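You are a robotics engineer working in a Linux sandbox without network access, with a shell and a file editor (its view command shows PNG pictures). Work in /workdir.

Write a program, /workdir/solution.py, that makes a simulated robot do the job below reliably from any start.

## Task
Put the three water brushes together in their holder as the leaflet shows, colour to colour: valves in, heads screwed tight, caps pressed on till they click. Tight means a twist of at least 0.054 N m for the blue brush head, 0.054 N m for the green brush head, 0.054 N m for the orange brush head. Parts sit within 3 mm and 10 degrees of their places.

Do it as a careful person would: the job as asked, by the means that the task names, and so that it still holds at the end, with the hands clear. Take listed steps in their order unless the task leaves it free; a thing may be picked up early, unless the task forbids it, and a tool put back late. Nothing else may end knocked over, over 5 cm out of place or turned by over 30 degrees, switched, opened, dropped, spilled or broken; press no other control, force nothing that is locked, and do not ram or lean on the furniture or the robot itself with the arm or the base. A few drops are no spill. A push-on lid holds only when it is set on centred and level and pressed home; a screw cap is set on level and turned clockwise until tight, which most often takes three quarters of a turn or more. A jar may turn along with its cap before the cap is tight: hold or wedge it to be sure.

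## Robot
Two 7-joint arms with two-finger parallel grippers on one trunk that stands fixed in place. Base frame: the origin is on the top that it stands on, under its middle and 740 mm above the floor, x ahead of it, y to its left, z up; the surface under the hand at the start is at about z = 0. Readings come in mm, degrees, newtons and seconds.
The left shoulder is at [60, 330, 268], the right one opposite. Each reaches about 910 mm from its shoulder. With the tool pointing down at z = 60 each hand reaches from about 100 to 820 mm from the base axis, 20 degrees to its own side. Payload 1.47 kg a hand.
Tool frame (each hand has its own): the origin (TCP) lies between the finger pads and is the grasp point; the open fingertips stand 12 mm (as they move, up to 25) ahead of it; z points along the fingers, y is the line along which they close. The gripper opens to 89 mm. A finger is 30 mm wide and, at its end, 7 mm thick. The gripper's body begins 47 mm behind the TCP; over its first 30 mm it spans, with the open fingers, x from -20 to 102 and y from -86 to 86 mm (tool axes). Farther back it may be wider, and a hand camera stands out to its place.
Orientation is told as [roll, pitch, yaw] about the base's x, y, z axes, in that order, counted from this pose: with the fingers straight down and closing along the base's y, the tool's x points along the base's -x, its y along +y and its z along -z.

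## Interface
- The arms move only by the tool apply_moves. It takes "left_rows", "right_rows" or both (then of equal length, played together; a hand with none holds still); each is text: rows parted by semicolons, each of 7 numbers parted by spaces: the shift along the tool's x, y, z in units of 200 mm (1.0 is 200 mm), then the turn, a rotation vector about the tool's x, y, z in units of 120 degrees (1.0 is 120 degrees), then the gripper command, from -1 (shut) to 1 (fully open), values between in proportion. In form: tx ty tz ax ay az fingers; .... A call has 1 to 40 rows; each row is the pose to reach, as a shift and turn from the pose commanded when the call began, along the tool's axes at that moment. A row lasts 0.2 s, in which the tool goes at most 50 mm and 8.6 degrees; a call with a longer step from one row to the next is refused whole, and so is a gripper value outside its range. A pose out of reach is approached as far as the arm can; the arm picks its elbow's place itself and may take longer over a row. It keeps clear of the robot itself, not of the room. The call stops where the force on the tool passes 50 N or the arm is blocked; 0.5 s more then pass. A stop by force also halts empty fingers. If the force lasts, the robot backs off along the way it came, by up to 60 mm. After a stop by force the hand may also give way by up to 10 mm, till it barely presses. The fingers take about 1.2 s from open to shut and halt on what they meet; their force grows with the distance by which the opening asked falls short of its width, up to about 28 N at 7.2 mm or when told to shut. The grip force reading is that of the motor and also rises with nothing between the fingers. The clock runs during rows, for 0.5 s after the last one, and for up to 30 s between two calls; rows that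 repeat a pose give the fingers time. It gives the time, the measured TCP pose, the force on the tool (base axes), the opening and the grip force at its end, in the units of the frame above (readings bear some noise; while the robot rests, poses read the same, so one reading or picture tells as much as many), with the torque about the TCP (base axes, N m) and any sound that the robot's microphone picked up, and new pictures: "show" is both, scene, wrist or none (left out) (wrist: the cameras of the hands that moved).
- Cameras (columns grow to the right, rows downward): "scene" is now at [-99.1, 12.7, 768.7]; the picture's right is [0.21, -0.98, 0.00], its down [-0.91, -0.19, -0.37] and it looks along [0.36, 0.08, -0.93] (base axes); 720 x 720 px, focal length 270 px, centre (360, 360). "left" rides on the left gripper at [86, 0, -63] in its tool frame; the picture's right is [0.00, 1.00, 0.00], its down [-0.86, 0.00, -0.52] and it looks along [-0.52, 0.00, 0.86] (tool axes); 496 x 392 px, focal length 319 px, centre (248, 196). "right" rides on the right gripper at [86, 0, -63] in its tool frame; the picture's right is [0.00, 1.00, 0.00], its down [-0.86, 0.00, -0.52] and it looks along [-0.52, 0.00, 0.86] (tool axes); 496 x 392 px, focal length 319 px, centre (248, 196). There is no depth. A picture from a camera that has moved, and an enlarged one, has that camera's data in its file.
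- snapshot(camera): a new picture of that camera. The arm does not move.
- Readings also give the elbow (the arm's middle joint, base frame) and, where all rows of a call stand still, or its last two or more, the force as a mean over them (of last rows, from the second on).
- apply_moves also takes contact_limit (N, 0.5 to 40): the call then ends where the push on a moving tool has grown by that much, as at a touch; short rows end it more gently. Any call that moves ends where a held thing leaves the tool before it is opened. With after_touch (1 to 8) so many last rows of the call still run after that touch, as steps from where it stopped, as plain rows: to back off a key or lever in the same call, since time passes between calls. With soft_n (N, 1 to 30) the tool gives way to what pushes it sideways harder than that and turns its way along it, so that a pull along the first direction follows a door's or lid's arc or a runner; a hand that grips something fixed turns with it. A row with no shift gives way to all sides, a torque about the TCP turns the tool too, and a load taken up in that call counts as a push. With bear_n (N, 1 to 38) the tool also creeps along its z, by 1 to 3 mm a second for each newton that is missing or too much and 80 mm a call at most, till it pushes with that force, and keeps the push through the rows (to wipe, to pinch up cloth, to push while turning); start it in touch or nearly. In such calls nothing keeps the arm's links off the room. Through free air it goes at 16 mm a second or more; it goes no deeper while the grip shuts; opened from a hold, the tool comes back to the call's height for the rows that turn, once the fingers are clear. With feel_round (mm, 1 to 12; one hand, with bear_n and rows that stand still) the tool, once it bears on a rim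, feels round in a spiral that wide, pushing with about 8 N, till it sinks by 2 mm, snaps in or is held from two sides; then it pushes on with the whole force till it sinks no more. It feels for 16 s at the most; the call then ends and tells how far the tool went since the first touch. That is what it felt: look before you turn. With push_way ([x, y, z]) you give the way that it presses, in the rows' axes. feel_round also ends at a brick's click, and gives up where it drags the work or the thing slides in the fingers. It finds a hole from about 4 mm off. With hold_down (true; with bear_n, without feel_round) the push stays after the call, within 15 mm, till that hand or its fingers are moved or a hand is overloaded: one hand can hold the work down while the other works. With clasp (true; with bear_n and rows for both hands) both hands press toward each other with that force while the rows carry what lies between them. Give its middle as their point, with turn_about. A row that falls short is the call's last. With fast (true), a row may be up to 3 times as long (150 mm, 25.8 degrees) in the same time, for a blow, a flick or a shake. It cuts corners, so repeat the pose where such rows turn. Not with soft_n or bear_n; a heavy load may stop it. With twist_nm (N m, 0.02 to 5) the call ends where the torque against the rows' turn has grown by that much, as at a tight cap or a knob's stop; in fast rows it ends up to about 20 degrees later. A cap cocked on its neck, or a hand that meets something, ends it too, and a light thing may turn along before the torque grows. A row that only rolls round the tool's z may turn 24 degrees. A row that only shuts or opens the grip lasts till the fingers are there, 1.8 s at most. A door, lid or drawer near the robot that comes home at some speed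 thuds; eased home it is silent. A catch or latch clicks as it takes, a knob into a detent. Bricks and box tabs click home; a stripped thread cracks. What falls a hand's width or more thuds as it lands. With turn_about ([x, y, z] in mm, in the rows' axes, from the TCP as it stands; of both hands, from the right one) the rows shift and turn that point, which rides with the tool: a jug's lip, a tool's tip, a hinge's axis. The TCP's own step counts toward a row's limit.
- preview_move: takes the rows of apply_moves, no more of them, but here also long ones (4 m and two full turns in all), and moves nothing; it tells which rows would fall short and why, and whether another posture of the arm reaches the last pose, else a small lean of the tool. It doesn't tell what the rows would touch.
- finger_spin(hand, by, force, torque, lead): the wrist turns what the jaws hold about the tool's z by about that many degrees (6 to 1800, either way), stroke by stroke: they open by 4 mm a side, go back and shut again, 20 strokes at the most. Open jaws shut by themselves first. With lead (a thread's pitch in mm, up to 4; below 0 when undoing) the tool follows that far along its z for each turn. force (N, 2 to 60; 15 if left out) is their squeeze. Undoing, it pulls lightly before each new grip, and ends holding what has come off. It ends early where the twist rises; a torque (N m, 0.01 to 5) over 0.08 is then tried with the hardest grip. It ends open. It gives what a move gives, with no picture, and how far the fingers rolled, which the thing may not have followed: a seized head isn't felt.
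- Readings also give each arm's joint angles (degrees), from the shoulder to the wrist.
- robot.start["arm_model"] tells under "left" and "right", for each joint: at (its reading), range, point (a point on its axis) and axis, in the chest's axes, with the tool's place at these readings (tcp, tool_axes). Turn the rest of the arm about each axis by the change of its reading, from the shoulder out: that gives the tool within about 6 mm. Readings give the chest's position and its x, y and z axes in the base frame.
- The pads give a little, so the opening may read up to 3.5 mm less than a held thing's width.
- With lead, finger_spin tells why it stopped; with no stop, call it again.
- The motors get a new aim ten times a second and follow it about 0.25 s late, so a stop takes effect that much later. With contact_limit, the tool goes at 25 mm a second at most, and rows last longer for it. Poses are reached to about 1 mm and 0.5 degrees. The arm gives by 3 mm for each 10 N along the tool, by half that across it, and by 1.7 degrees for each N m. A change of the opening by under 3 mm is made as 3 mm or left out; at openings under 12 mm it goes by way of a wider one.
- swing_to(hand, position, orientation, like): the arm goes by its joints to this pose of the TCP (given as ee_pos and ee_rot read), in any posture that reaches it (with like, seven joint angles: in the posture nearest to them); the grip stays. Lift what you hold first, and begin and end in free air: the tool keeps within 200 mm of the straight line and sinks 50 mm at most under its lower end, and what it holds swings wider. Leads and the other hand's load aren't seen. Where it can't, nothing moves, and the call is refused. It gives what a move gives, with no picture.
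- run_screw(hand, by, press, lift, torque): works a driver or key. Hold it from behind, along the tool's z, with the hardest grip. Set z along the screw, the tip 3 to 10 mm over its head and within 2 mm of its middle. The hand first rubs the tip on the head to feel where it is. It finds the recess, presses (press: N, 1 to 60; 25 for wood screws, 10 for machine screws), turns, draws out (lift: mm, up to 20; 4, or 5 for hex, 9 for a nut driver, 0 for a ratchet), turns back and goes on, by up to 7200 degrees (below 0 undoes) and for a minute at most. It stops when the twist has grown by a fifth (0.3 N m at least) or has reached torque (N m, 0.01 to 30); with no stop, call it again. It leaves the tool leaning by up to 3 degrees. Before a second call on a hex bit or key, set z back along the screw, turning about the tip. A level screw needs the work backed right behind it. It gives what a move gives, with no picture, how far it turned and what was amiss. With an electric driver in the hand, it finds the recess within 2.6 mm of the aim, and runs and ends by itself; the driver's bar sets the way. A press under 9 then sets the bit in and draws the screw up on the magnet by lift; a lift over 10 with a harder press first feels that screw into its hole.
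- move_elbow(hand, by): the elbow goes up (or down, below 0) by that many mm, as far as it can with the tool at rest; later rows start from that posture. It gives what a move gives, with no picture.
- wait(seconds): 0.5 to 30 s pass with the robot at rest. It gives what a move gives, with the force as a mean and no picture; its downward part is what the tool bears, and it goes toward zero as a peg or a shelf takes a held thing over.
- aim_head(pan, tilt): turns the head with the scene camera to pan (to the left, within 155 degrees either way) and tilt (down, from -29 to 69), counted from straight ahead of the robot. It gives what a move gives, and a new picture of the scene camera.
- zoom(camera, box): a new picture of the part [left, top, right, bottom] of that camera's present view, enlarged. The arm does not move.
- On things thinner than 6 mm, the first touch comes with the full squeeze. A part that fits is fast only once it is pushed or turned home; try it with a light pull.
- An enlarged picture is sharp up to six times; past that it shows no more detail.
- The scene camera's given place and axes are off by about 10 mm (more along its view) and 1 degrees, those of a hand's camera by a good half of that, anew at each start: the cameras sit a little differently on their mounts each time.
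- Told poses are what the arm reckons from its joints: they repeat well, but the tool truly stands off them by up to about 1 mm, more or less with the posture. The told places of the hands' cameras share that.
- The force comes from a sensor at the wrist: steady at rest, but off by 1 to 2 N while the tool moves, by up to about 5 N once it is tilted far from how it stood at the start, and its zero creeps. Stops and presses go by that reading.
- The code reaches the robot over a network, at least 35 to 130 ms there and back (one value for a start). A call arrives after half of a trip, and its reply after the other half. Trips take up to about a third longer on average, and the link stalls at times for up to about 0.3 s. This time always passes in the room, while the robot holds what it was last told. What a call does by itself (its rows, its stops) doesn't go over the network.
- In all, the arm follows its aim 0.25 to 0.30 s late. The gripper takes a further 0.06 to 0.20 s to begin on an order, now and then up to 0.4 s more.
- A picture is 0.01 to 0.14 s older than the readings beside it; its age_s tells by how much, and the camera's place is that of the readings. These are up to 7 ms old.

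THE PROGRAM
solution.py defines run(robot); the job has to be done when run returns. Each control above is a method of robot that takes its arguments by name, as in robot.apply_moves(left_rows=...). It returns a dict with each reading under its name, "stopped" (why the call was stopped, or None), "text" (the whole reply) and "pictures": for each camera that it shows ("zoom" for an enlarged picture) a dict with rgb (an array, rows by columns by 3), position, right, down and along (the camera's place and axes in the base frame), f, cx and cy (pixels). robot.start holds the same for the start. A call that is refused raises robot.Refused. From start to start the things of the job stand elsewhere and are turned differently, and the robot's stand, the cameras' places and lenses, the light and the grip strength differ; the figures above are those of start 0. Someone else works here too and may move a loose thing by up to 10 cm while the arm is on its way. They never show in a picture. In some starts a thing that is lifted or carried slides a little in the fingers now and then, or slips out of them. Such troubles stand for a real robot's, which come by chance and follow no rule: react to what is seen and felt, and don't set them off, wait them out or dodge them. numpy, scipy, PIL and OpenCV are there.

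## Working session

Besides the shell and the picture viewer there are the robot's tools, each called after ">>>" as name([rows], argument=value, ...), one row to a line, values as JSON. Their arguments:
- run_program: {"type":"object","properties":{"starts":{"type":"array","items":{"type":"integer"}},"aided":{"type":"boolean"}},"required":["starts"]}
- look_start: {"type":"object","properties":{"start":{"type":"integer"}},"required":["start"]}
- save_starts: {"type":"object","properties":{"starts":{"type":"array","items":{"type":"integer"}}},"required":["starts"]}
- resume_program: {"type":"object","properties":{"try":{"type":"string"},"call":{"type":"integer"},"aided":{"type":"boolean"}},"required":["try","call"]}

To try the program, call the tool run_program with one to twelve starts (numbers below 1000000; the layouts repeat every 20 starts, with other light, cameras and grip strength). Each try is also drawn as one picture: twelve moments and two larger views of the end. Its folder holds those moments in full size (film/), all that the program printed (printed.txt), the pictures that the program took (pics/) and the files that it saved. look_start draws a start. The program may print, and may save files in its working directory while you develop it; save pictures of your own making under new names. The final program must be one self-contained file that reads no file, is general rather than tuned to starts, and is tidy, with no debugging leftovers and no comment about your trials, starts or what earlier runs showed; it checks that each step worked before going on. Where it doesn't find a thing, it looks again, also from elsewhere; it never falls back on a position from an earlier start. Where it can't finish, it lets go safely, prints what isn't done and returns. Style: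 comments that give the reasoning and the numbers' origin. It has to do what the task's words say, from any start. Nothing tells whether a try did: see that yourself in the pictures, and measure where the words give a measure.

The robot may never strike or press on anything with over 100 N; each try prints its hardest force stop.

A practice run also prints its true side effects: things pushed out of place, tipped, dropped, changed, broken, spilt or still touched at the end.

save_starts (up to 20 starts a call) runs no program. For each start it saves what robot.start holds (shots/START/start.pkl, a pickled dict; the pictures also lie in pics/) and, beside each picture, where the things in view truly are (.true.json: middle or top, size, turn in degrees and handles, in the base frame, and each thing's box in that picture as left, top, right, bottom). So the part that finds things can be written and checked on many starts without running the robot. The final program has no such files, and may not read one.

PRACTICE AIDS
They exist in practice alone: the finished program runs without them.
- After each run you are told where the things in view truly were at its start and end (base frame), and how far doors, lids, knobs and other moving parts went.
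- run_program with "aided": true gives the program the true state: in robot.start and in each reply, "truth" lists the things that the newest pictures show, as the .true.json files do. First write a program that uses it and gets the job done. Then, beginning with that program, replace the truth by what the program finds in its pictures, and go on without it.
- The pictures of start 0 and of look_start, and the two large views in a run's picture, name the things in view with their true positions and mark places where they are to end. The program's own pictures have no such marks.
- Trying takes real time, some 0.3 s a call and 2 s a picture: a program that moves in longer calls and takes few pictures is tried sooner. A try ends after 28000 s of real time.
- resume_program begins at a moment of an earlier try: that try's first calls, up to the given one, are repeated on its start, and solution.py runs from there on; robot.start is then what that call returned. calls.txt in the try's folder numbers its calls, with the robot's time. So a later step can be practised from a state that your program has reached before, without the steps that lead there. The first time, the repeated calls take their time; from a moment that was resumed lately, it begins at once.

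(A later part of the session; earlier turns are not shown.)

```bash
cd /workdir; cat src/i_plan.py src/j_scout.py
```

```text
# ---------------------------------------------------------------------------------------------------
# Choosing how to grip a part and how to set it in
# ---------------------------------------------------------------------------------------------------

STAND_OFF = 55.0  # how far from a part the hand looks at it before it closes in

Hold = collections.namedtuple("Hold", "tool cost fit_to_set")
Grasp = collections.namedtuple("Grasp", "hand tool opening way posture cost")
Nudge = collections.namedtuple("Nudge", "hand posture part tool stroke rolls after")


@functools.lru_cache
def holds(kind):
    """Tool poses in a part's frame that have its axis between the pads, the hand on its +x side."""
    shape, found = shape_of(kind, COLOURS[0]), []
    (first, last), tip = shape.grip, fingertip(2 * shape.radius)
    pad_middle, pad_half = np.array([0, tip - PAD_LENGTH / 2]), np.array([PAD_HALF_WIDTH, PAD_LENGTH / 2]) - PAD_CORNER
    wanted = min(14, last - first - 0.8)  # the length of axis between the pads that holds a part straight
    axis = np.arange(-80, 80, 0.1)[:, None] * UP
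    # The pads reach past the axis by depth: nearly to the table, half as far, or (standing parts) to their middle.
    depths = {shape.radius - 1.3: 0.0, shape.radius / 2: 1.5, PAD_HALF_WIDTH: 0.0}
    for lean, side, depth in itertools.product(range(0, 151, 15), (1, -1), depths):
        tool = turn(y=lean) @ frame((0, 0, 0), -UP, (side, 0, 0))
        tool[0, 3] = PAD_CORNER - depth - (pad_middle @ tool[0, :3:2] - pad_half @ np.abs(tool[0, :3:2]))
        on_pad = corner_distance(np.abs(carry(inverse(tool), axis)[:, ::2] - pad_middle) - pad_half) < PAD_CORNER
        low, high = axis[on_pad, 2][[0, -1]]
        for inset in np.linspace(0.8, last - first - wanted, 1 + int(last - first) // 14):
            rise = first + inset - low if lean <= 90 else last - inset - high
            length = min(last, high + rise) - max(first, low + rise)
            # The own camera should see the part's lower end and its seat from the side, not from above.
            camera = shift(z=rise) @ tool @ CAMERA_MOUNT
            view, below = unit(camera[:3, 3] - first * UP), carry(inverse(camera), -np.arange(0, 31, 6)[:, None] * UP)
            cost = 1.5 * view[2] ** 2 + 3 * (np.abs(below[:, 1]) > CAMERA_SPREAD * below[:, 2]).mean()
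            cost += depths[depth] + 3 * max(0, 1 - length / wanted) + (lean > 135)
            # A part that is held by its very end swings under its weight, and is lost after a short slide.
            cost += 4 * ((max(first, low + rise) + length / 2 - np.mean(shape.grip)) / (last - first) * 2) ** 2
            found.append(Hold(shift(z=rise) @ tool, cost, lean <= 105 and (shape.square or abs(view[2]) < 0.9)))
    return found


def off_the_table(tool, opening, gap):
    """A tool pose, raised if the fingers would be nearer to the table than this."""
    return shift(z=max(0, gap - (carry_balls(tool, gripper_balls(opening)) @ (0, 0, 1, -1)).min())) @ tool


def crowding(room, wanted):
    return 3 * np.maximum(0, 1 - room / wanted) ** 2


def plan_setting(hand, part, hold, seat, leeway=0.0):
    """From which side to set a part, held like this, on its seat: (turn about the seat, posture, cost).

    With some leeway the fingers may come down on the brush or the holder that much before the part is home.
    """
    world, shape = hand.world, part.shape
    turns = np.array([turn(z=angle) for angle in range(0, 360, 90 if shape.square else 20)])
    tools = seat @ turns @ hold
    load = gripper_balls(2 * shape.radius + 10)
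    lift = shift(z=shape.sinks + 35)
    ways = np.stack([lift @ tools, tools, tools @ shift(z=-STAND_OFF / 2), tools @ shift(z=-STAND_OFF)], 1)
    large = world.clearance(carry_balls(ways, load[load[:, 3] > 4]), part).min(1)
    fingers = world.clearance(carry_balls(tools, gripper_balls(2 * shape.radius)), part)
    best, mouth = (None, None, np.inf), carry(seat, ring(shape.radius, shape.sinks)[::4])
    for k in np.flatnonzero((large > 3 - leeway) & (fingers > 0.3 - leeway)):
        posture, cost = hand.postures(ways[k], load)
        eye = (shift(z=shape.sinks + 8) @ tools[k] @ CAMERA_MOUNT)[:3, 3]
        cost += crowding(large[k], 12) + 3 * world.blocked(mouth, eye, NO_SCREENS, world.brush(part.colour)).mean()
        best = min(best, (turns[k], posture, cost), key=lambda option: option[2])
    return best


def clear_grasps(part, world, to_set):
    """The grasps for which the gripper has room, the cheapest first: (cost, hold, tool, opening, way)."""
    shape, options, chance = part.shape, [], np.random.default_rng(part.failures)
    usable = [k for k, hold in enumerate(holds(part.kind)) if hold.fit_to_set or not to_set]
    rolls = np.array([turn(z=angle) for angle in range(0, 360, 90 if shape.square else 15)])
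    index = np.repeat(usable, len(rolls))
    tools = np.vstack([part.pose @ rolls @ holds(part.kind)[k].tool for k in usable])
    keep = (tools[:, 2, 2] < -0.45) & (np.abs(tools[:, 2, 1]) < 0.55)
    index, tools = index[keep], tools[keep]
    body = carry_balls(part.pose, shape.balls * (1, 1, 1, 0.8))
    bedded_in = world.clearance(body, part)  # below zero for a part that is stuck half way onto its seat
    # The hand closes in from above, within the plane of its pads, or else along its fingers.
    from_above = unit(UP - tools[:, 2, 1, None] * tools[:, :3, 1])
    approaches = ((from_above, 0), (-tools[:, :3, 2], 0.5))
    plays = ((6, 0), (2.2, 1.2))  # the gap between a pad and the part, and the cost of making do with that
    for (play, price), (ways, toll) in itertools.product(plays, approaches):
        opening = 2 * (shape.radius + play)
        alive, room = np.arange(len(tools)), np.full(len(tools), np.inf)
        for back, least in ((0, 0.8), (8, 1.5), (22, 1.5), (38, 1.5), (STAND_OFF, 4)):
            balls = carry_balls(tools[alive], gripper_balls(opening))
            balls[..., :3] += back * ways[alive, None]
            # Large balls are drawn less exactly and ride farther from the camera's aim: 3 mm more for them.
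            balls[..., 3] += 3 * (balls[..., 3] > 6)
            gaps = world.clearance(balls, part)
            if back:
                room[alive] = np.minimum(room[alive], gaps)
                lifted = body[None].repeat(len(alive), 0)
                lifted[..., :3] += back * ways[alive, None]
                gaps[world.clearance(lifted, part) < min(bedded_in, 0) - 0.5] = 0
            alive = alive[gaps > least]
        for k in alive:
            cost = holds(part.kind)[index[k]].cost + price + toll + crowding(room[k], 7)
            cost += 5 * abs(tools[k, 2, 1]) + 8 * max(0, tools[k, 2, 2] + 0.65)
            cost += chance.uniform(0, 2 * part.failures)  # what has failed is not tried in just the same way
            options.append((cost, index[k], tools[k], opening, ways[k]))
    return sorted(options, key=lambda option: option[0])


def plan_grasp(part, hands, seat=None):
    """The best grasp of a part; with a seat, one in which it can be set there without gripping it anew."""
    settings, postures, best = {}, {}, None
    for cost, k, tool, opening, way in clear_grasps(part, hands[0].world, seat is not None):
        if best is not None and (cost + 1 > best.cost or len(postures) > 60):
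            break
        for hand in hands:
            # Grasps that differ by a few mm only are alike to the arm.
            key = (hand.name, *np.round(tool[:3, :3], 1).flat, *np.round(tool[:3, 3] / 12), *np.round(way, 1))
            if key not in postures:
                postures[key] = hand.postures([shift(*STAND_OFF * way) @ tool, tool], gripper_balls(opening))
            posture, total = postures[key][0], cost + postures[key][1]
            if seat is not None and total < (np.inf if best is None else best.cost):
                if (hand.name, k) not in settings:
                    settings[hand.name, k] = plan_setting(hand, part, holds(part.kind)[k].tool, seat)[2]
                total += settings[hand.name, k]
            if total < (np.inf if best is None else best.cost):
                best = Grasp(hand, inverse(part.pose) @ tool, opening, way, posture, total)
    return best


@contextlib.contextmanager
def imagined(part, place):
    """Plan as if a part were somewhere else."""
    real, part.pose = part.pose, place
    try:
        yield
    finally:
        part.pose = real


def placings(hand, part, foot):
    """The ways in which a hand can put what it holds on this spot: (cost, pose at rest, tool, posture)."""
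    world, shape, hold, options = hand.world, part.shape, inverse(hand.in_hand), []
    upright = part.kind == "valve" and hold[2, 2] < -0.45
    load = gripper_balls(2 * shape.radius + 10)
    for yaw in range(0, 360, 45):
        place = resting_poses(shape, foot, [yaw])[1 if upright else 0]
        # Pads that reach past the part would meet the table first; the part then falls the last bit.
        tool = off_the_table(place @ hold, 2 * shape.radius + 10, 1)
        room = world.clearance(carry_balls(shift(z=10) @ tool, load), part)
        if room > 8 and world.distance(carry(place, shape.balls[:, :3]), part, floor=False).min() > 30:
            posture, cost = hand.postures([shift(z=STAND_OFF) @ tool, tool], load)
            if posture is not None:
                options.append((cost + 0.15 * np.abs(posture - hand.q).sum(), place, tool, posture))
    return sorted(options, key=lambda option: option[0])


def plan_putting_aside(hand, part, hands):
    """Where to put a held part so that it can be gripped well afterwards: (pose at rest, tool, posture)."""
    world, best, usable = hand.world, (np.inf,), 0
    spots = np.array([(x, y, 0.0) for x in range(130, 500, 25) for y in range(-200, 450, 25)])
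    # Free table at hand height is wanted, and some way off the holder, where the brushes will stand.
    space = np.minimum(world.distance(spots + 8 * UP, part, floor=False),
                       np.linalg.norm((spots - world.holder[:3, 3]) * (1, 0.6, 0), axis=1) - 55)
    merit = np.minimum(space, 100) - 0.05 * np.linalg.norm(spots - hand.tool[:3, 3], axis=1)
    for _ in range(12):
        foot = spots[merit.argmax()]
        merit[np.linalg.norm(spots - foot, axis=1) < 60] = -np.inf
        for cost, place, tool, posture in placings(hand, part, foot)[:5]:
            if best[0] > 2.5:
                with imagined(part, place):
                    grasp = plan_grasp(part, hands, world.seat(part))
                cost = cost / 2 + (100 if grasp is None else grasp.cost)
                best = min(best, (cost, place, tool, posture), key=lambda option: option[0])
        usable += best[0] < 100
        if best[0] < 3 + usable:  # the longer the search, the less choosy
            break
    if np.isinf(best[0]):
        raise Setback(f"there is no free place for the {part}")
    return best[1:]


def neighbours(part, world):
    """The loose parts that lie so near to this one that a finger may not fit between them."""
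    balls = carry_balls(part.pose, part.shape.balls)
    return [one for one in world.parts if one is not part and one.pose is not None and not one.seated
            and (one.distance(balls[:, :3]) - balls[:, 3]).min() < 16]


def grip_room(part, world):
    """The room for a plain grasp from above: that on its tighter side, and a share of that on both."""
    tools = np.array([part.pose @ turn(z=roll) @ hold.tool for roll in range(0, 360, 90) for hold in holds(part.kind)])
    balls = gripper_balls(2 * part.shape.radius + 6)
    gaps = world.distance(carry(tools[tools[:, 2, 2] < -0.8], balls[:, :3]), part, floor=False) - balls[:, 3]
    sides = np.array([gaps[:, side * balls[:, 1] >= 0].min(1) for side in (-1, 1)])
    return (np.minimum(sides.min(0), 8) + 0.3 * np.minimum(sides, 18).sum(0)).max(initial=-50)


def nudges(part, world):
    """How a part can be shifted without running into anything: (its pose afterwards, its move, whether it rolls).

    A round part rolls across, a head in an arc about its tip. A long part is pushed from an end, though
    never by its bristles; a short or a standing one can be pushed any way.
    """
    shape, lies, options = part.shape, abs(part.pose[2, 2]) < 0.4, []
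    crest, last = carry(part.pose, np.outer((np.mean(shape.grip), shape.length), UP))
    for far in (-18, -12, -6, 6, 12, 18) if lies and not shape.square else ():
        move = far * heading(part.yaw + 90)
        arc = shift(*last) @ turn(z=np.degrees(-far / np.linalg.norm(last - crest))) @ shift(*-last)
        options.append(((arc if shape.droop else shift(*move)) @ part.pose, move, True))
    step = 15 if part.kind == "valve" or not lies else 360 if shape.droop else 180
    for angle, far in itertools.product(range(0, 360, step), (20, 45) if step == 15 else (15, 30, 45, 65)):
        move = far * heading(part.yaw + angle)
        options.append((shift(*move) @ part.pose, move, False))
    for after, move, rolls in options:
        # Pushed, it gets over the holder's flat tabs, which its balls clear when lifted; rolled, it comes back.
        start, end = (carry_balls(shift(z=0 if rolls else 4) @ one, shape.balls) for one in (part.pose, after))
        if world.clearance(np.linspace(start, end, 9), part).min() > min(world.clearance(start, part), 0.5) - 0.5:
            yield after, move, rolls


def rolling_tips(part, move, up):
    """Where shut fingertips that lean this way can begin to roll a part, the best first, and their stroke.

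    They go about twice as far as the part, which has to stay under their end face: that is flat for 12 mm
    to either side.
    """
    axis, far = unit(np.cross(UP, move)), np.linalg.norm(move)
    normal = unit(up - (up @ axis) * axis)
    face = np.cross(axis, normal)
    crest = carry(part.pose, [np.mean(part.shape.grip) * UP])[0] + part.shape.radius * normal
    asides = sorted(np.arange(-11, 12 - far, 2), key=lambda aside: abs(aside + far / 2))
    return [frame(crest + aside * face, -up, side * face) for aside in asides for side in (1, -1)], move + far * face


def pushing_tips(part, move, up):
    """The same for a push. The tips come down 4 mm short of the part: low on it, or high to pass over the board."""
    way, across = unit(move), unit(np.cross(UP, move))
    corners = carry(part.pose, np.vstack([corners for _, corners in part.shape.pieces]))
    end = corners.mean(0) * (1, 1, 0) + ((corners - corners.mean(0)) @ way).min() * way
    return [frame(end - (half + 4) * way + aside * across + z * UP, -up, side * wide)
            for z in (corners[:, 2].min() + 3, corners[:, 2].max() - 4.5)
            for wide, half in ((across, 7), (way, PAD_HALF_WIDTH))
            for aside in (0, -half / 2, half / 2) for side in (1, -1)], move + 4 * way


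def strokes(part, move, rolls, world):
    """The clear strokes that give a part this move, with the hand upright or leaning: (cost, first pose, stroke)."""
    load, ahead = gripper_balls(0), unit(move)
    for lean in (0 * UP, ahead, -ahead, np.cross(UP, ahead), np.cross(ahead, UP)):
        tips, stroke = (rolling_tips if rolls else pushing_tips)(part, move, unit(UP + 0.45 * lean))  # 24 degrees
        tools = np.array([off_the_table(tip @ shift(z=-fingertip(0)), 0, 2) for tip in tips])
        path = np.array([shift(z=STAND_OFF / 2)] + [shift(*stroke * share) for share in np.linspace(0, 1, 6)])
        rooms = world.clearance(carry_balls(path[:, None] @ tools, load), part).min(0)
        apart = (part.distance(carry(tools, load[:, :3])) - load[:, 3]).min(1)
        for k in np.flatnonzero((rooms > 1.2) & (rolls | (apart > 2))):
            yield crowding(rooms[k], 4) + k / len(tips) + 3 * lean.any(), tools[k], stroke


def prospect(wanted, part, after, world):
    """The room to grip the wanted part once a part is nudged to this pose.

    In a narrow gap a first nudge may gain nothing by itself, so what a second one would add counts half.
    """
    with imagined(part, after):
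        places = [after] + [one[0] for one in nudges(part, world)]
    rooms = []
    for place in places:
        with imagined(part, place):
            rooms.append(grip_room(wanted, world))
    return (rooms[0] + max(rooms)) / 2


def plan_nudge(wanted, hands):
    """The nudge, of this part or of a neighbour, that leads to the most room to grip it; or None."""
    world, options = hands[0].world, []
    now, chance = grip_room(wanted, world), np.random.default_rng(wanted.failures)
    for part in [wanted] + neighbours(wanted, world):
        for after, move, rolls in nudges(part, world):
            ways = sorted(strokes(part, move, rolls, world), key=lambda way: way[0])[:12]
            if ways:
                gain = prospect(wanted, part, after, world) - now - 0.03 * np.linalg.norm(move)
                gain += chance.uniform(0, 2 * wanted.failures)  # after failures, any change is worth a try
                options += [(cost - gain, part, tool, stroke, rolls, after) for cost, tool, stroke in ways if gain > 0.3]
    for _, part, tool, stroke, rolls, after in sorted(options, key=lambda option: option[0])[:80]:
        for hand in sorted(hands, key=lambda one: np.linalg.norm(one.arm.shoulder - part.middle)):
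            posture, _ = hand.postures([shift(z=STAND_OFF) @ tool, tool, shift(*stroke) @ tool], gripper_balls(0))
            if posture is not None:
                return Nudge(hand, posture, part, tool, stroke, rolls, after)
    return None

# ---------------------------------------------------------------------------------------------------
# Going round to look
# ---------------------------------------------------------------------------------------------------

# Where a camera stands (x, y, z) and the places (x, y) that it is aimed at. The first round covers the
# table within the arms' reach twice over; the second looks from nearer the robot and from the sides.
ROUNDS = ([((x, y, 410), [(440, y), (210, y)]) for x, y in ((380, 340), (370, 170), (370, 30), (380, -140))],
          [((x, y, 360), [(x + 190, y), (x - 60, y + aside)])
           for x, y, aside in ((290, 420, 20), (230, 210, 0), (230, 20, 0), (260, -200, -60))])
SEEN = 0.5  # a part that is there has 0.6 or more of its outline on edges, one that is not below 0.45


class Scout:
    """Keeps the map of the table and the poses of the loose parts up to date."""

    def __init__(self, world, hands):
        self.world, self.hands = world, hands

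    def by_reach(self, point):
        """The hands, the one on that side first. The work lies about 100 mm left of the robot's middle."""
        return self.hands if point[1] > 100 else self.hands[::-1]

    def wide_pictures(self, stations):
        pictures = []
        for eye, aims in stations:
            hand = self.by_reach(eye)[0]
            for aim in aims:
                posture, _ = hand.viewpoint(np.array(eye, float), (*aim, 0))
                if posture is not None:
                    with contextlib.suppress(Setback):  # the other pictures overlap this one
                        hand.go_to(posture, FULL_OPENING)
                        pictures.append(hand.picture())
        return pictures

    def set_up(self, pictures):
        """Learn the table's tint and the cameras' true places, and find the holder."""
        world, own = self.world, [[p for p in pictures if p.hand is hand] for hand in self.hands]
        table = np.dstack([MAP_POINTS, np.zeros(MAP_SHAPE)])[50:210:4, 75:435:4]  # mostly bare, near the robot
        for hand, some in zip(self.hands, own):
            hand.table_tint = np.median(np.vstack([tint(p.sample(p.rgb, p.project(table)))[p.inside(p.project(table))]
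                                                   for p in some]), 0)
            calibrate(hand, some)
        holder = find_fixture(PATCHES, 2 * HOLDER_HALF[2], pictures, world, range(0, 360, 6))
        if holder is not None:
            add_holder(world, holder)
            board = find_fixture(BOARD, BOARD_HALF[2], pictures, world, range(0, 180, 6))
            landmarks = [(outline_of(PATCHES), holder)] + [(outline_of(BOARD), board)] * (board is not None)
            for hand, some in zip(self.hands, own):
                calibrate(hand, some, landmarks, world.hidden)
            add_holder(world, find_fixture(PATCHES, 2 * HOLDER_HALF[2], pictures, world, range(0, 360, 6)))

    def survey(self, wanted):
        """Map the table, check the known parts and find the lost ones; look from elsewhere for the wanted ones."""
        world, pictures = self.world, []
        for stations in ROUNDS:
            pictures += self.wide_pictures(stations)
            if world.holder is None:
                self.set_up(pictures)
            if world.holder is None:
                continue
            world.boxes = {name: box for name, box in world.boxes.items() if not name.startswith(("board", "peg"))}
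            board = find_fixture(BOARD, BOARD_HALF[2], pictures, world, range(0, 180, 6))
            if board is not None:
                add_board(world, board, pictures)
            for part in world.parts:
                if part.pose is not None and not part.seated:
                    if fit_part(part, part.pose, pictures, world.hidden, (1, 1, 2), (2.5, 1.5))[1] < SEEN:
                        part.pose = None
            map_table(world, pictures)
            self.find_lost(Search(pictures, world))
            map_clutter(world)
            if all(part.pose is not None for part in wanted):
                return
        raise Setback("the holder is not to be seen" if world.holder is None else
                      "not to be seen: " + ", ".join(str(part) for part in wanted if part.pose is None))

    def find_lost(self, search):
        """Give each lost part its likeliest place, then go and look closely; if it is not there, try the next."""
        def choices(part):
            found = []
            for score, foot, yaw in search.spots(part):
                place, support = best_pose(part, foot, yaw, search.pictures, self.world)
                found.append((support + score / 2, place))
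                if support > 0.7 and score > 0.55:
                    break
            return sorted(found, key=lambda choice: -choice[0]) or [(0, None)]

        held, merits = [hand.held for hand in self.hands], {}
        lost = [part for part in self.world.parts if part.pose is None and part not in held]
        for part in sorted(lost, key=lambda one: one.kind == "valve"):  # other parts have dark spots too
            merits[part], part.pose = choices(part)[0]
        for part in sorted((one for one in lost if one.pose is not None), key=lambda one: -one.middle[1]):
            tried = []
            while part.pose is not None and not self.confirm(part, merits[part]) and len(tried) < 4:
                tried.append(part.decoys[-1])
                fresh = [(merit, place) for merit, place in choices(part) if merit > 0.45 and
                         np.linalg.norm(carry(place, [part.shape.length / 2 * UP]) - tried, axis=1).min() > 15]
                merits[part], part.pose = fresh[0] if fresh else (0, None)

    def confirm(self, part, merit):
        """Look whether a part is at its pose. Where no camera gets near, the wide pictures must leave no doubt."""
        middle = part.middle
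        try:
            self.inspect(part)
        except Setback:
            part.pose = part.pose if merit > 0.9 else None
        if part.pose is None:
            part.decoys.append(middle)
        return part.pose is not None

    def take_view(self, hands, middle, ways, sights, without=(), beside=None):
        """Bring a camera to where it sees middle well; gives its hand, or None. The ways to the eye are (vector, cost).

        Each of the sights, sets of points, should be mostly in view. Beside is a hand that stays where it is.
        """
        world, rated, views = self.world, [], []
        screens, other = NO_SCREENS, None
        if beside is not None:
            screens, other = beside.screens(), beside.body()
            other = np.vstack([other + (0, 0, -30, 0), other + (0, 0, 30, 0)])  # it will still rise and sink
        for way, cost in ways:
            eye = middle + way
            if world.distance(eye[None]) > 35 and world.fixed_distance(np.linspace(middle + way / 3, eye, 8)).min() > 0:
                if other is None or gap_between(np.r_[eye, 30][None], other) > ARM_GAP:
                    hidden = [world.blocked(points, eye, screens, without).mean() for points in sights]
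                    rated.append((cost + 12 * sum(share ** 2 for share in hidden), eye))
        rated = [(cost, eye, hand) for cost, eye in sorted(rated, key=lambda option: option[0])[:40]
                 for hand in hands if np.linalg.norm(eye - hand.arm.shoulder) < 850]
        for _ in range(4):
            # A posture costs at least about 2.5, so the eyes that cannot come out best need no posture yet.
            while rated and rated[0][0] + 2.5 < min((view[0] for view in views), default=np.inf):
                cost, eye, hand = rated.pop(0)
                posture, strain = hand.viewpoint(eye, middle, other)
                if posture is not None:
                    views = sorted(views + [(cost + strain, hand, posture)], key=lambda view: view[0])
            if views:
                _, hand, posture = views.pop(0)
                with contextlib.suppress(Setback):
                    (hand.go_to if beside is None else hand.travel)(posture, FULL_OPENING)
                    return hand
        return None

    def close_picture(self, around, ways, sights, without=()):
        middle = around.mean(0)
        hand = self.take_view(self.by_reach(middle), middle, ways, sights, without)
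        if hand is None:
            raise Setback("no camera can be brought near")
        return hand.picture(around)

    def post_observer(self, hand, sights, without):
        """Bring the other camera to where it sees what this hand's own cannot: how far off things are."""
        middle = np.vstack(sights).mean(0)
        sight_line = unit(middle - (hand.tool @ CAMERA_MOUNT)[:3, 3])
        slants = [direction(azimuth, rise) for azimuth in range(0, 360, 15) for rise in (6, 16, 28, 42)]
        ways = [(distance * slant, 10 * (slant @ sight_line) ** 2 + distance / 200)
                for slant in slants for distance in (280, 360, 450)]
        ways = [way for way in ways if way[1] < 9]
        return self.take_view([hand.other], middle, ways, sights, without, hand) is not None

    def inspect(self, part, doubt=0.0):
        """Look at a part from both ends and set its pose right; forget it if it is not within doubt mm of there."""
        world, middle, yaw = self.world, part.middle, part.yaw
        around = middle + (part.shape.length / 2 + 14 + doubt) * np.vstack([np.eye(3), -np.eye(3)])
        slants = ((40, 55, 0), (-40, 55, 0), (0, 62, 0.5), (40, 72, 1), (-40, 72, 1), (0, 85, 2))  # swing, rise, cost
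        sight, pictures = carry(part.pose, part.shape.balls[:, :3]) + 3 * UP, []
        for end in (yaw, yaw + 180):
            ways = [(260 * direction(end + swing, rise), cost) for swing, rise, cost in slants]
            pictures.append(self.close_picture(around, ways, [sight]))
        feet = [middle] + [middle + doubt * heading(angle) for angle in range(0, 360, 60) if doubt]
        fits = [fit_part(part, part.pose, pictures, world.hidden, (3, 2, 8), (4, 2.5, 1.5, 1, 0.7))]
        for foot in feet:
            fits.append(best_pose(part, np.r_[foot[:2], world.ground(foot[:2])], yaw, pictures, world))
            if fits[-1][1] > 0.75:
                break
        place, support = likeliest(part, fits)
        note(f"inspect {part}", support=support)
        part.pose = bedded(part.shape, place, world) if support > SEEN else None
```

```bash
cd /workdir; cat src/k_job.py
```

```text
# ---------------------------------------------------------------------------------------------------
# The job
# ---------------------------------------------------------------------------------------------------

KINDS = ("barrel", "valve", "head", "cap")  # the leaflet's steps
FINE = (4, 2.5, 1.5, 1, 0.7)  # reaches of a fit in close pictures
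THERE = 0.35  # support that confirms a part where it is expected; an outline on nothing gets up to 0.25
THREAD_RISE = 4.4  # a head stands this much higher before its three turns
STROKE = 120  # in a longer roll of the hand the robot swings its elbow far out
TIGHT = 0.12  # N m: twice what is asked, since the wrist reads to 0.01 only; a head bears 0.3
# For each kind: how far above its seat a part is surely in, the step in which the mouth is searched for,
# and the push in N. A barrel needs a firm one to slide down the chamfer of its socket, which cannot give way.
ENTRY = {"barrel": (20, 1.0, 12), "valve": (5, 0.9, 4.5), "head": (THREAD_RISE + 4, 0.7, 4.5), "cap": (8, 1.2, 4.5)}
# The middle and two rings of a hexagonal grid, each taken crosswise.
SEARCH = np.array([radius * heading(first + angle)[:2] for radius, first in ((1, 0), (1.73, 30), (2, 0))
                   for angle in (0, 180, 60, 240, 120, 300)])


class Job:
    def __init__(self, robot):
        self.world, readings = World(), dict(robot.start)
        self.hands = [Hand(robot, name, readings, self.world) for name in ("left", "right")]
        self.hands[0].other, self.hands[1].other = self.hands[::-1]
        self.world.pedestals = [hand.arm.shoulder for hand in self.hands]
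        for hand in self.hands:  # the walls are no nearer than where the arms are
            self.world.walls = np.maximum(self.world.walls, (hand.body()[:, :2] + hand.body()[:, 3:]).max(0) + 15)
        self.world.parts = [Part(kind, colour) for kind in KINDS for colour in COLOURS]
        self.scout = Scout(self.world, self.hands)
        self.finished = []

    # Taking and putting down

    def look_before_touching(self, hand, part, posture, opening):
        """Bring a hand near a part and give the part's pose as that hand sees it, which is what its fingers need."""
        hand.clear_the_way()
        for wide in (FULL_OPENING, 60, opening):  # fingers less far apart hide more of the part
            view = hand.withdrawn(posture, wide, -hand.arm.tool_at(posture)[:3, 2])
            if hand.room(view[None], wide)[0] > 8:
                break
        hand.go_to(view, wide)
        pictures = hand.look_both_ways(carry(part.pose, part.shape.bounds(9)))
        starts = [part.pose]
        if -1 in part.shape.stands:  # the ends of a cap or a valve may have been mistaken; here they are seen best
            starts.append(part.pose @ shift(z=part.shape.length) @ turn(x=180))
        hidden = functools.partial(self.world.hidden, without=self.world.brush(part.colour))  # it may be stuck on it
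        fits = [fit_part(part, start, pictures, hidden, (2, 0.8, 3), FINE, slack=0.1) for start in starts]
        place, support = likeliest(part, fits)
        note(f"look {part}", support=[f[1] for f in fits], moved=(inverse(part.pose) @ place)[:3, 3], turned=rotation_vector(inverse(part.pose) @ place))
        if support < THERE:
            part.pose, part.seated = None, False
            raise Setback(f"the {part} is not where it was")
        ends = [(0, 0, 0), (0, 0, part.shape.length)]
        if np.linalg.norm(carry(place, ends) - carry(part.pose, ends), axis=1).max() > 6:
            part.pose = bedded(part.shape, place, self.world)
            raise Setback(f"the {part} lies otherwise than was planned for")
        hand.grip(opening)
        hand.glide(posture)
        return place

    def pick(self, part, grasp):
        hand, shape = grasp.hand, part.shape
        place = self.look_before_touching(hand, part, grasp.posture, grasp.opening)
        tool = off_the_table(place @ grasp.tool, grasp.opening, 0)  # glare can make a part seem to lie too low
        hand.way_out = shift(*STAND_OFF * grasp.way) @ tool
        hand.line(shift(*(shape.radius + 20) * grasp.way) @ tool, step=15, rest=1)
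        if not hand.line(shift(*6 * grasp.way) @ tool, step=3, contact_limit=5):
            hand.line(tool, step=1.5, rest=1, contact_limit=5)
        if np.linalg.norm(hand.tool[:3, 3] - tool[:3, 3]) > 2.5:
            hand.back_out()
            self.scout.inspect(part, doubt=6)
            raise Setback(f"the fingers met something on their way to the {part}")
        hand.grip(0)
        if not -3.5 < hand.opening - 2 * shape.radius < 2.5:
            hand.grip(grasp.opening)
            hand.back_out()
            self.scout.inspect(part, doubt=6)
            raise Setback(f"the fingers did not shut on the {part} as they should")
        # The pads have brought the part's axis into the plane between them.
        origin, axis = (inverse(hand.tool) @ place)[:3, [3, 2]].T * (1, 0, 1)
        hand.held, hand.in_hand, part.pose = part, frame(origin, axis, (1e-3, 0, -1)), None
        hand.back_out()

    def look_in_hand(self, hand, pictures):
        """Find how the held part sits now: it may have slid or turned in the plane between the pads.

        The hand's own camera lies in that plane, so it takes a second picture, from the side, to tell.
        """
        part, shape = hand.held, hand.held.shape
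        tool = pictures[0].told @ inverse(CAMERA_MOUNT)
        start, pivot = tool @ hand.in_hand, np.clip(inverse(hand.in_hand)[2, 3] - 15, *shape.grip)
        outline = outline_of(shape.pieces)
        spread = (2, 0.5, 2, 1, 2, 0.5) if len(pictures) > 1 else (0.02, 0.5, 1, 1, 0.05, 0.5)
        place, support = fit(outline, start, pictures, spread, FINE[1:], self.world.hidden, pivot, 0.02)
        if support < 0.6 and len(pictures) > 1:
            # It may have slid a long way, but glare lowers the support too, so another pose has to fit far better.
            starts = [varied(start, (across, 0, along, 0, lean, 0), pivot)
                      for across, along in ((0, 0), (-5, 0), (5, 0), (0, -6), (0, 6)) for lean in (0, -15, 15)]
            fits = [fit(outline, one, pictures, (3, 0.5, 3, 1, 8, 0.5), (6,) + FINE, self.world.hidden, pivot, 0.02)
                    for one in starts]
            place, support = max([(place, support)] + fits, key=lambda found: found[1] + 0.1 * (found[0] is place))
        note(f"in hand {part}", n=len(pictures), support=support, moved=(inverse(start) @ place)[:3, 3], turned=rotation_vector(inverse(start) @ place))
        if support < THERE:
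            raise Setback(f"the {part} is not seen well in the fingers")
        hand.in_hand = inverse(tool) @ place

    def release(self, hand, place):
        part, hand.held = hand.held, None
        part.pose = place
        hand.grip(2 * part.shape.radius + 10)

    def put_aside(self, hand):
        """Put the held part down on free table."""
        part = hand.held
        place, tool, posture = plan_putting_aside(hand, part, self.hands)
        note(f"aside {part}", at=place[:3, 3], axis=place[:3, 2])
        hand.go_to(posture)
        hand.way_out = shift(z=STAND_OFF) @ tool
        hand.line(shift(z=14) @ tool, step=15)
        hand.line(shift(z=-3) @ tool, step=1.2, contact_limit=4)
        self.release(hand, place)
        hand.back_out()
        self.scout.inspect(part, doubt=8)

    def nudge(self, plan):
        """Roll or push a part away from what it lies against."""
        hand, part = plan.hand, plan.part
        note(f"nudge {part}", stroke=plan.stroke, rolls=plan.rolls)
        place = self.look_before_touching(hand, part, plan.posture, 0)
        tool = shift(*carry(place, [part.shape.length / 2 * UP])[0] - part.middle) @ plan.tool
        hand.way_out = shift(z=STAND_OFF) @ tool
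        hand.line(shift(z=10 if plan.rolls else 26) @ tool, step=15)
        hand.line(shift(z=-5 * plan.rolls) @ tool, step=1.2, contact_limit=4)
        if abs(hand.tool[2, 3] - tool[2, 3]) < 3.5:
            if plan.rolls:
                hand.line(shift(z=-1.5) @ hand.aim)  # the arm gives 3 mm for 10 N, so this bears with 5 N
            hand.line(shift(*plan.stroke) @ hand.aim, step=2, contact_limit=8)
            part.pose, hand.way_out = plan.after, shift(z=STAND_OFF) @ hand.tool
        hand.back_out()
        self.scout.inspect(part, doubt=10)

    def free_up(self, part):
        """Move a part that cannot be gripped in a way fit for setting it in, or what hems it in, by one step.

        Gives whether the part itself now lies on free table.
        """
        for one in [part] + neighbours(part, self.world):
            grasp = plan_grasp(one, self.hands)
            if grasp is not None:
                self.pick(one, grasp)
                self.put_aside(grasp.hand)
                return one is part
        plan = plan_nudge(part, self.hands)
        if plan is None:  # perhaps it is not the part at all, or the map is wrong: it is looked for anew
            part.decoys.append(part.middle)
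            part.pose = None
            raise Setback(f"the fingers cannot get at the {part}")
        self.nudge(plan)
        return False

    def awkward_parts(self):
        """Go through the job in thought, to find the parts that will be out of reach when their turn comes."""
        awkward = []
        with contextlib.ExitStack() as thought:
            for part in self.world.parts:
                if part.pose is not None and plan_grasp(part, self.hands, self.world.seat(part)) is None:
                    awkward.append(part)
                thought.enter_context(imagined(part, self.world.seat(part)))
        return awkward

    # Setting in

    def look_at_stack(self, part, base, pictures, play):
        """The pose of the socket's floor under a part's brush, which may be play mm off; None if it is hidden.

        The brush's seated parts are fitted as one body; before there are any, the holder's patches.
        """
        beneath = self.world.brush(part.colour)
        pieces = [(name, corners + one.shape.seat * UP) for one in beneath for name, corners in one.shape.pieces]
        patches = inverse(self.world.seat(Part("barrel", part.colour))) @ self.world.holder
        pieces = pieces or [(name, carry(patches, corners)) for name, corners in PATCHES]
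        lean = play / 2 if beneath else 0.1  # the socket lets a barrel lean and turn a little
        place, support = fit(outline_of(pieces), base, pictures, (play, play, play, lean, lean, 6 * lean),
                             (6,) * (play > 2) + FINE, functools.partial(self.world.hidden, without=beneath),
                             part.shape.mouth[2], 0.08)
        note(f"stack {part}", by=pictures[0].hand.name, support=support, moved=(carry(place, [part.shape.mouth]) - carry(base, [part.shape.mouth]))[0], turned=rotation_vector(inverse(base) @ place))
        return place if support > THERE else None

    def line_up(self, hand, base, target, watched):
        """Measure the held part and its seat in the same pictures, so that the cameras' errors cancel."""
        part = hand.held
        around = np.vstack([carry(base, target), carry(hand.tool @ hand.in_hand, part.shape.bounds(9, 0, 40))])
        pictures = [hand.picture(around)]
        seen = self.look_at_stack(part, base, pictures, 0.3)
        base = base if seen is None else seen
        if watched:
            side = hand.other.picture(around)
            seen = self.look_at_stack(part, base, [side], 3)
            if seen is not None:
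                # The two arms' ideas of a place differ by about 2 mm; the seat tells by how much.
                side.told = shift(*(base - seen)[:3] @ (*part.shape.mouth, 1)) @ side.told
                pictures.append(side)
        self.look_in_hand(hand, pictures)
        return base

    @staticmethod
    def feel_for_mouth(hand, tool_at, width):
        """Lower the held part gently at spots round its aim, till it goes in; gives whether it has.

        Rubbing would drag the brush along, so it is lifted between the spots, but only just: a head that
        has got over the valve is kept on it, which then guides it to the neck.
        """
        (sure, step, push), height = ENTRY[hand.held.kind], hand.held.shape.sinks + 1
        for offset in np.vstack([(0, 0), width * step * SEARCH]):
            hand.reach(tool_at(height + 2, offset), step=4)
            hand.line(tool_at(-0.5, offset), step=1.3, contact_limit=push)
            height = hand.tool[2, 3] - tool_at(0)[2, 3]
            note(f"peck {hand.held}", offset=offset, height=height, heard=hand.heard)
            if height < sure:
                return True
        return False

    def set_in(self, hand):
        """Bring the held part over its seat, line it up by sight, lower it till it is in, and let go."""
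        part, world, shape = hand.held, self.world, hand.held.shape
        spin, posture, _ = plan_setting(hand, part, inverse(hand.in_hand), world.seat(part), leeway=3)
        if posture is None:
            raise Setback(f"the {part} cannot be set in as it is held")
        hand.go_to(posture)
        base = world.seat(part) @ shift(z=-shape.seat)
        target = box_corners((28, 30, 0) if part.kind == "barrel" else (14, 14, 16)) + shape.mouth
        target[:, 2] -= 12 * (part.kind != "barrel")
        seen = self.look_at_stack(part, base, hand.look_both_ways(carry(base, target)), 2)
        base = base if seen is None else seen  # the holder is bolted down, so its place stays good to 2 mm

        def tool_at(height, offset=(0, 0)):
            seat = pose(world.holder[:3, :3], carry(base, [shape.mouth])[0] - shape.sinks * UP)
            return seat @ spin @ shift(*offset, height) @ inverse(hand.in_hand)

        hand.way_out = hand.aim
        hand.line(tool_at(shape.sinks + 20), step=10, contact_limit=5)
        sights = [carry(hand.tool @ hand.in_hand, shape.skin(0, 9 if part.kind == "valve" else 40)),
                  carry(base, (target - target.mean(0)) * 0.6 + target.mean(0))]
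        watched = self.scout.post_observer(hand, sights, world.brush(part.colour))
        base, hand.heard = self.line_up(hand, base, target, watched), ""
        for width in (1, 1.5, 0.7):  # each search tries other spots
            hand.way_out = tool_at(shape.sinks + 35)
            hand.reach(tool_at(shape.sinks + 8), step=10)
            base = self.line_up(hand, base, target, watched)
            if self.feel_for_mouth(hand, tool_at, width):
                break
        else:
            raise Setback(f"the {part} does not go in")
        with contextlib.suppress(Setback):
            hand.other.park()  # before this hand backs out towards it
        hand.way_out, part.seated = hand.tool @ shift(z=-STAND_OFF), True
        self.release(hand, world.seat(part) @ shift(z=THREAD_RISE * (part.kind == "head")))
        part.clicked = "snap" in hand.heard
        hand.back_out()

    def find_on_brush(self, part, seat, pictures):
        """The pose of a part that should be on its seat. If it is not, it counts as loose again."""
        shape = part.shape
        beneath = self.world.brush(part.colour) if part.kind != "valve" else [part]  # the neck hides a valve's stem
        hidden = functools.partial(self.world.hidden, without=beneath)
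        fits = [fit_part(part, seat @ shift(z=z), pictures, hidden, (1, 3, 1.5), FINE, slack=0.1)
                for z in np.arange(0, shape.sinks + 3, 5)]
        # A long part's sides fit at any height, so a higher place has to fit clearly better.
        place, support = max(fits, key=lambda found: found[1] - 0.1 * (abs(found[0][2, 3] - part.pose[2, 3]) > 3))
        height = place[2, 3] - seat[2, 3]
        note(f"seated {part}", height=height, support=support, off=(inverse(seat) @ place)[:2, 3], tilt=tilt_of(place))
        if support < THERE or height > ENTRY[part.kind][0] + 2:
            part.pose, part.seated = place if support > SEEN else None, False
            raise Setback(f"the {part} has not stayed in its place")
        return place

    def height_over_seat(self, part):
        """Measure from the side how high a part sits, against the holder's patches in the same picture."""
        world, seat = self.world, self.world.seat(part)
        top = carry(seat, part.shape.skin(part.shape.sinks if part.kind in ("barrel", "valve") else 0, np.inf))
        patches = carry(world.holder, np.vstack([corners for _, corners in PATCHES]))
        around = np.vstack([carry(seat, part.shape.bounds(15, part.shape.length - 18)), patches])
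        ways = [(distance * direction(azimuth, rise), rise / 20)
                for azimuth in range(0, 360, 20) for rise in (20, 35) for distance in (280, 360)]
        picture = self.scout.close_picture(around, ways, [top, patches], world.brush(part.colour))
        holder, _ = fit(outline_of(PATCHES), world.holder, [picture], (2, 2, 2, 0.2, 0.2, 0.5), FINE, world.hidden)
        seat = holder @ inverse(world.holder) @ seat
        return self.find_on_brush(part, seat, [picture])[2, 3] - seat[2, 3]

    # Making fast

    def from_above(self, part, tip_height, opening, roll=0):
        """Bring a hand over a seated part, fingers down: the hand, and its pose with the tips at that height on it.

        From that pose the hand is free to roll by so many degrees.
        """
        options, load = [], gripper_balls(opening)
        for hand, yaw in itertools.product(self.hands, range(0, 360, 30)):
            tool = frame(carry(part.pose, [(tip_height + fingertip(opening)) * UP])[0], -UP, heading(yaw))
            tools = np.array([shift(z=STAND_OFF) @ tool] + [tool @ turn(z=angle) for angle in range(0, roll + 1, 20)])
            room = self.world.clearance(carry_balls(tools, load[load[:, 3] > 6]), part).min()
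            posture, cost = hand.postures(tools, load)
            if posture is not None and room > 0:
                options.append((cost + crowding(room, 25) + 0.1 * np.abs(posture - hand.q).sum(), hand, posture, tool))
        if not options:
            raise Setback("no hand can get above the holder")
        _, hand, posture, tool = min(options, key=lambda option: option[0])
        hand.go_to(posture, opening)
        pictures = hand.look_both_ways(carry(part.pose, part.shape.bounds(9)))
        place = self.find_on_brush(part, self.world.seat(part), pictures)
        tool = shift(*(place - part.pose)[:3] @ (0, 0, tip_height, 1)) @ tool
        hand.way_out = shift(z=STAND_OFF) @ tool
        return hand, tool

    def screw_tight(self, head):
        """Turn the head stroke by stroke, till the wrist has felt it tight in two strokes running.

        Clockwise is a positive roll. The thread sinks half a mm in a stroke; the hand presses on by as much again.
        """
        loose, stops = 2 * head.shape.radius + 14, 0
        hand, tool = self.from_above(head, 4, loose, STROKE)
        if hand.line(tool, step=6, rest=1, contact_limit=6):
            raise Setback(f"the fingers met something on their way to the {head}")
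        for _ in range(16):  # its three turns take nine strokes
            hand.line(tool, rest=1)
            hand.grip(0)
            try:
                if abs(hand.opening - 2 * head.shape.radius) > 3.5:
                    raise Setback(f"the {head} is not between the fingers")
                tight = hand.line(tool @ shift(z=1) @ turn(z=STROKE), degrees=3 if stops else 8, twist_nm=TIGHT)
                note("stroke", tight=tight, turned=rotation_vector(inverse(tool) @ hand.tool)[2], tz=hand.read("torque")[2], fz=hand.read("contact_force")[2])
            finally:
                hand.grip(loose)
            stops = stops + 1 if tight else 0
            if stops == 2:
                head.pose = self.world.seat(head)
                hand.back_out()
                return
        raise Setback(f"the {head} does not get tight")

    def press(self, part, force):
        """Push on a part with the shut fingertips, a step at a time, till it clicks or bears this force."""
        hand, tool = self.from_above(part, part.shape.length, 0)
        hand.line(shift(z=7) @ tool, step=15, rest=2)
        idle, hand.heard = hand.read("contact_force")[2], ""
        if not hand.line(shift(z=-5) @ tool, step=1, contact_limit=4):
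            raise Setback(f"the {part} is not felt in its place")
        for _ in range(25):  # a step adds 2 to 6 N
            if "snap" in hand.heard or hand.read("contact_force")[2] - idle > force:
                break
            drift = (hand.tool - tool)[:2, 3]  # the arm gives way sideways too
            hand.line(shift(*-0.7 * drift, -1.8) @ hand.aim, rest=2)
        note("press", push=hand.read("contact_force")[2] - idle, heard=hand.heard, steps=_)
        part.clicked |= "snap" in hand.heard
        hand.back_out()

    # The whole

    def recover(self):
        """After a setback: get the fingers out, and put down what they still hold."""
        for hand in self.hands:
            hand.back_out()
            if hand.held is not None:
                self.put_aside(hand)

    def persist(self, part, step, tries):
        """Repeat a step, which tells when it has reached its end; gives whether it has."""
        setbacks = 0
        for hand in self.hands:
            hand.dead_ends = hand.dead_ends[:0]  # things stand otherwise by now
        for _ in range(tries + 8):  # a part that is hemmed in takes several steps to free
            try:
                self.recover()
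                if step(part):
                    return True
            except (Setback, ValueError) as setback:  # a picture that shows nothing leaves nothing to compute with
                print(f"Setback: {setback}")
                part.failures += 1
                setbacks += 1
                if setbacks == tries:
                    break
        return False

    def make_room(self, part):
        if part.pose is None:
            self.scout.survey([part])
        return self.free_up(part)

    def mount(self, part):
        if not part.seated:
            if part.pose is None:
                self.scout.survey([part])
            grasp = plan_grasp(part, self.hands, self.world.seat(part))
            if grasp is None:
                self.free_up(part)
                return False
            self.pick(part, grasp)
            self.set_in(grasp.hand)
        if part.kind == "head":
            self.screw_tight(part)
        if part.kind == "cap" and not part.clicked:
            self.press(part, 39)  # push fits take up to 35 N, and the robot stops by itself at 50 N
        height = self.height_over_seat(part)
        if height > 2.5:
            if part.kind != "head":
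                self.press(part, 12)
            raise Setback(f"the {part} stood {height:.0f} mm too high")
        if part.kind == "cap" and not part.clicked:
            raise Setback(f"the {part} has not clicked")
        return True

    def assemble(self):
        parts = self.world.parts
        self.persist(parts[0], lambda _: self.scout.survey(parts) or True, 2)
        if self.world.holder is None:
            return
        # While no brush stands in the holder there is more room to move such parts.
        for part in self.awkward_parts():
            self.persist(part, self.make_room, 3)
        for level, kind in enumerate(KINDS):
            # A part that fails gets a second turn after the others of its kind.
            for part in 2 * [one for one in parts if one.kind == kind]:
                is_next = sum(one.colour == part.colour for one in self.finished) == level
                if is_next and self.persist(part, self.mount, 5):
                    self.finished.append(part)
                    print(f"Done: {part}")

    def leave(self):
        """Let go of what is still held, and take both hands clear."""
        for _ in range(2):
            with contextlib.suppress(Setback):
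                self.recover()
        for hand in self.hands:
            with contextlib.suppress(Setback):
                if hand.held is not None:  # no free place could be reached, so it is set down where it is
                    hand.way_out = hand.aim
                    hand.line(shift(z=-hand.tool[2, 3]) @ hand.aim, step=10, contact_limit=4)
                    self.release(hand, None)
        for hand in 2 * self.hands:
            with contextlib.suppress(Setback):
                hand.clear_the_way()


def run(robot):
    job = Job(robot)
    try:
        job.assemble()
    finally:
        job.leave()
    missing = [str(part) for part in job.world.parts if part not in job.finished]
    print("Not done: " + ", ".join(missing) if missing else "All three brushes are put together.")
```

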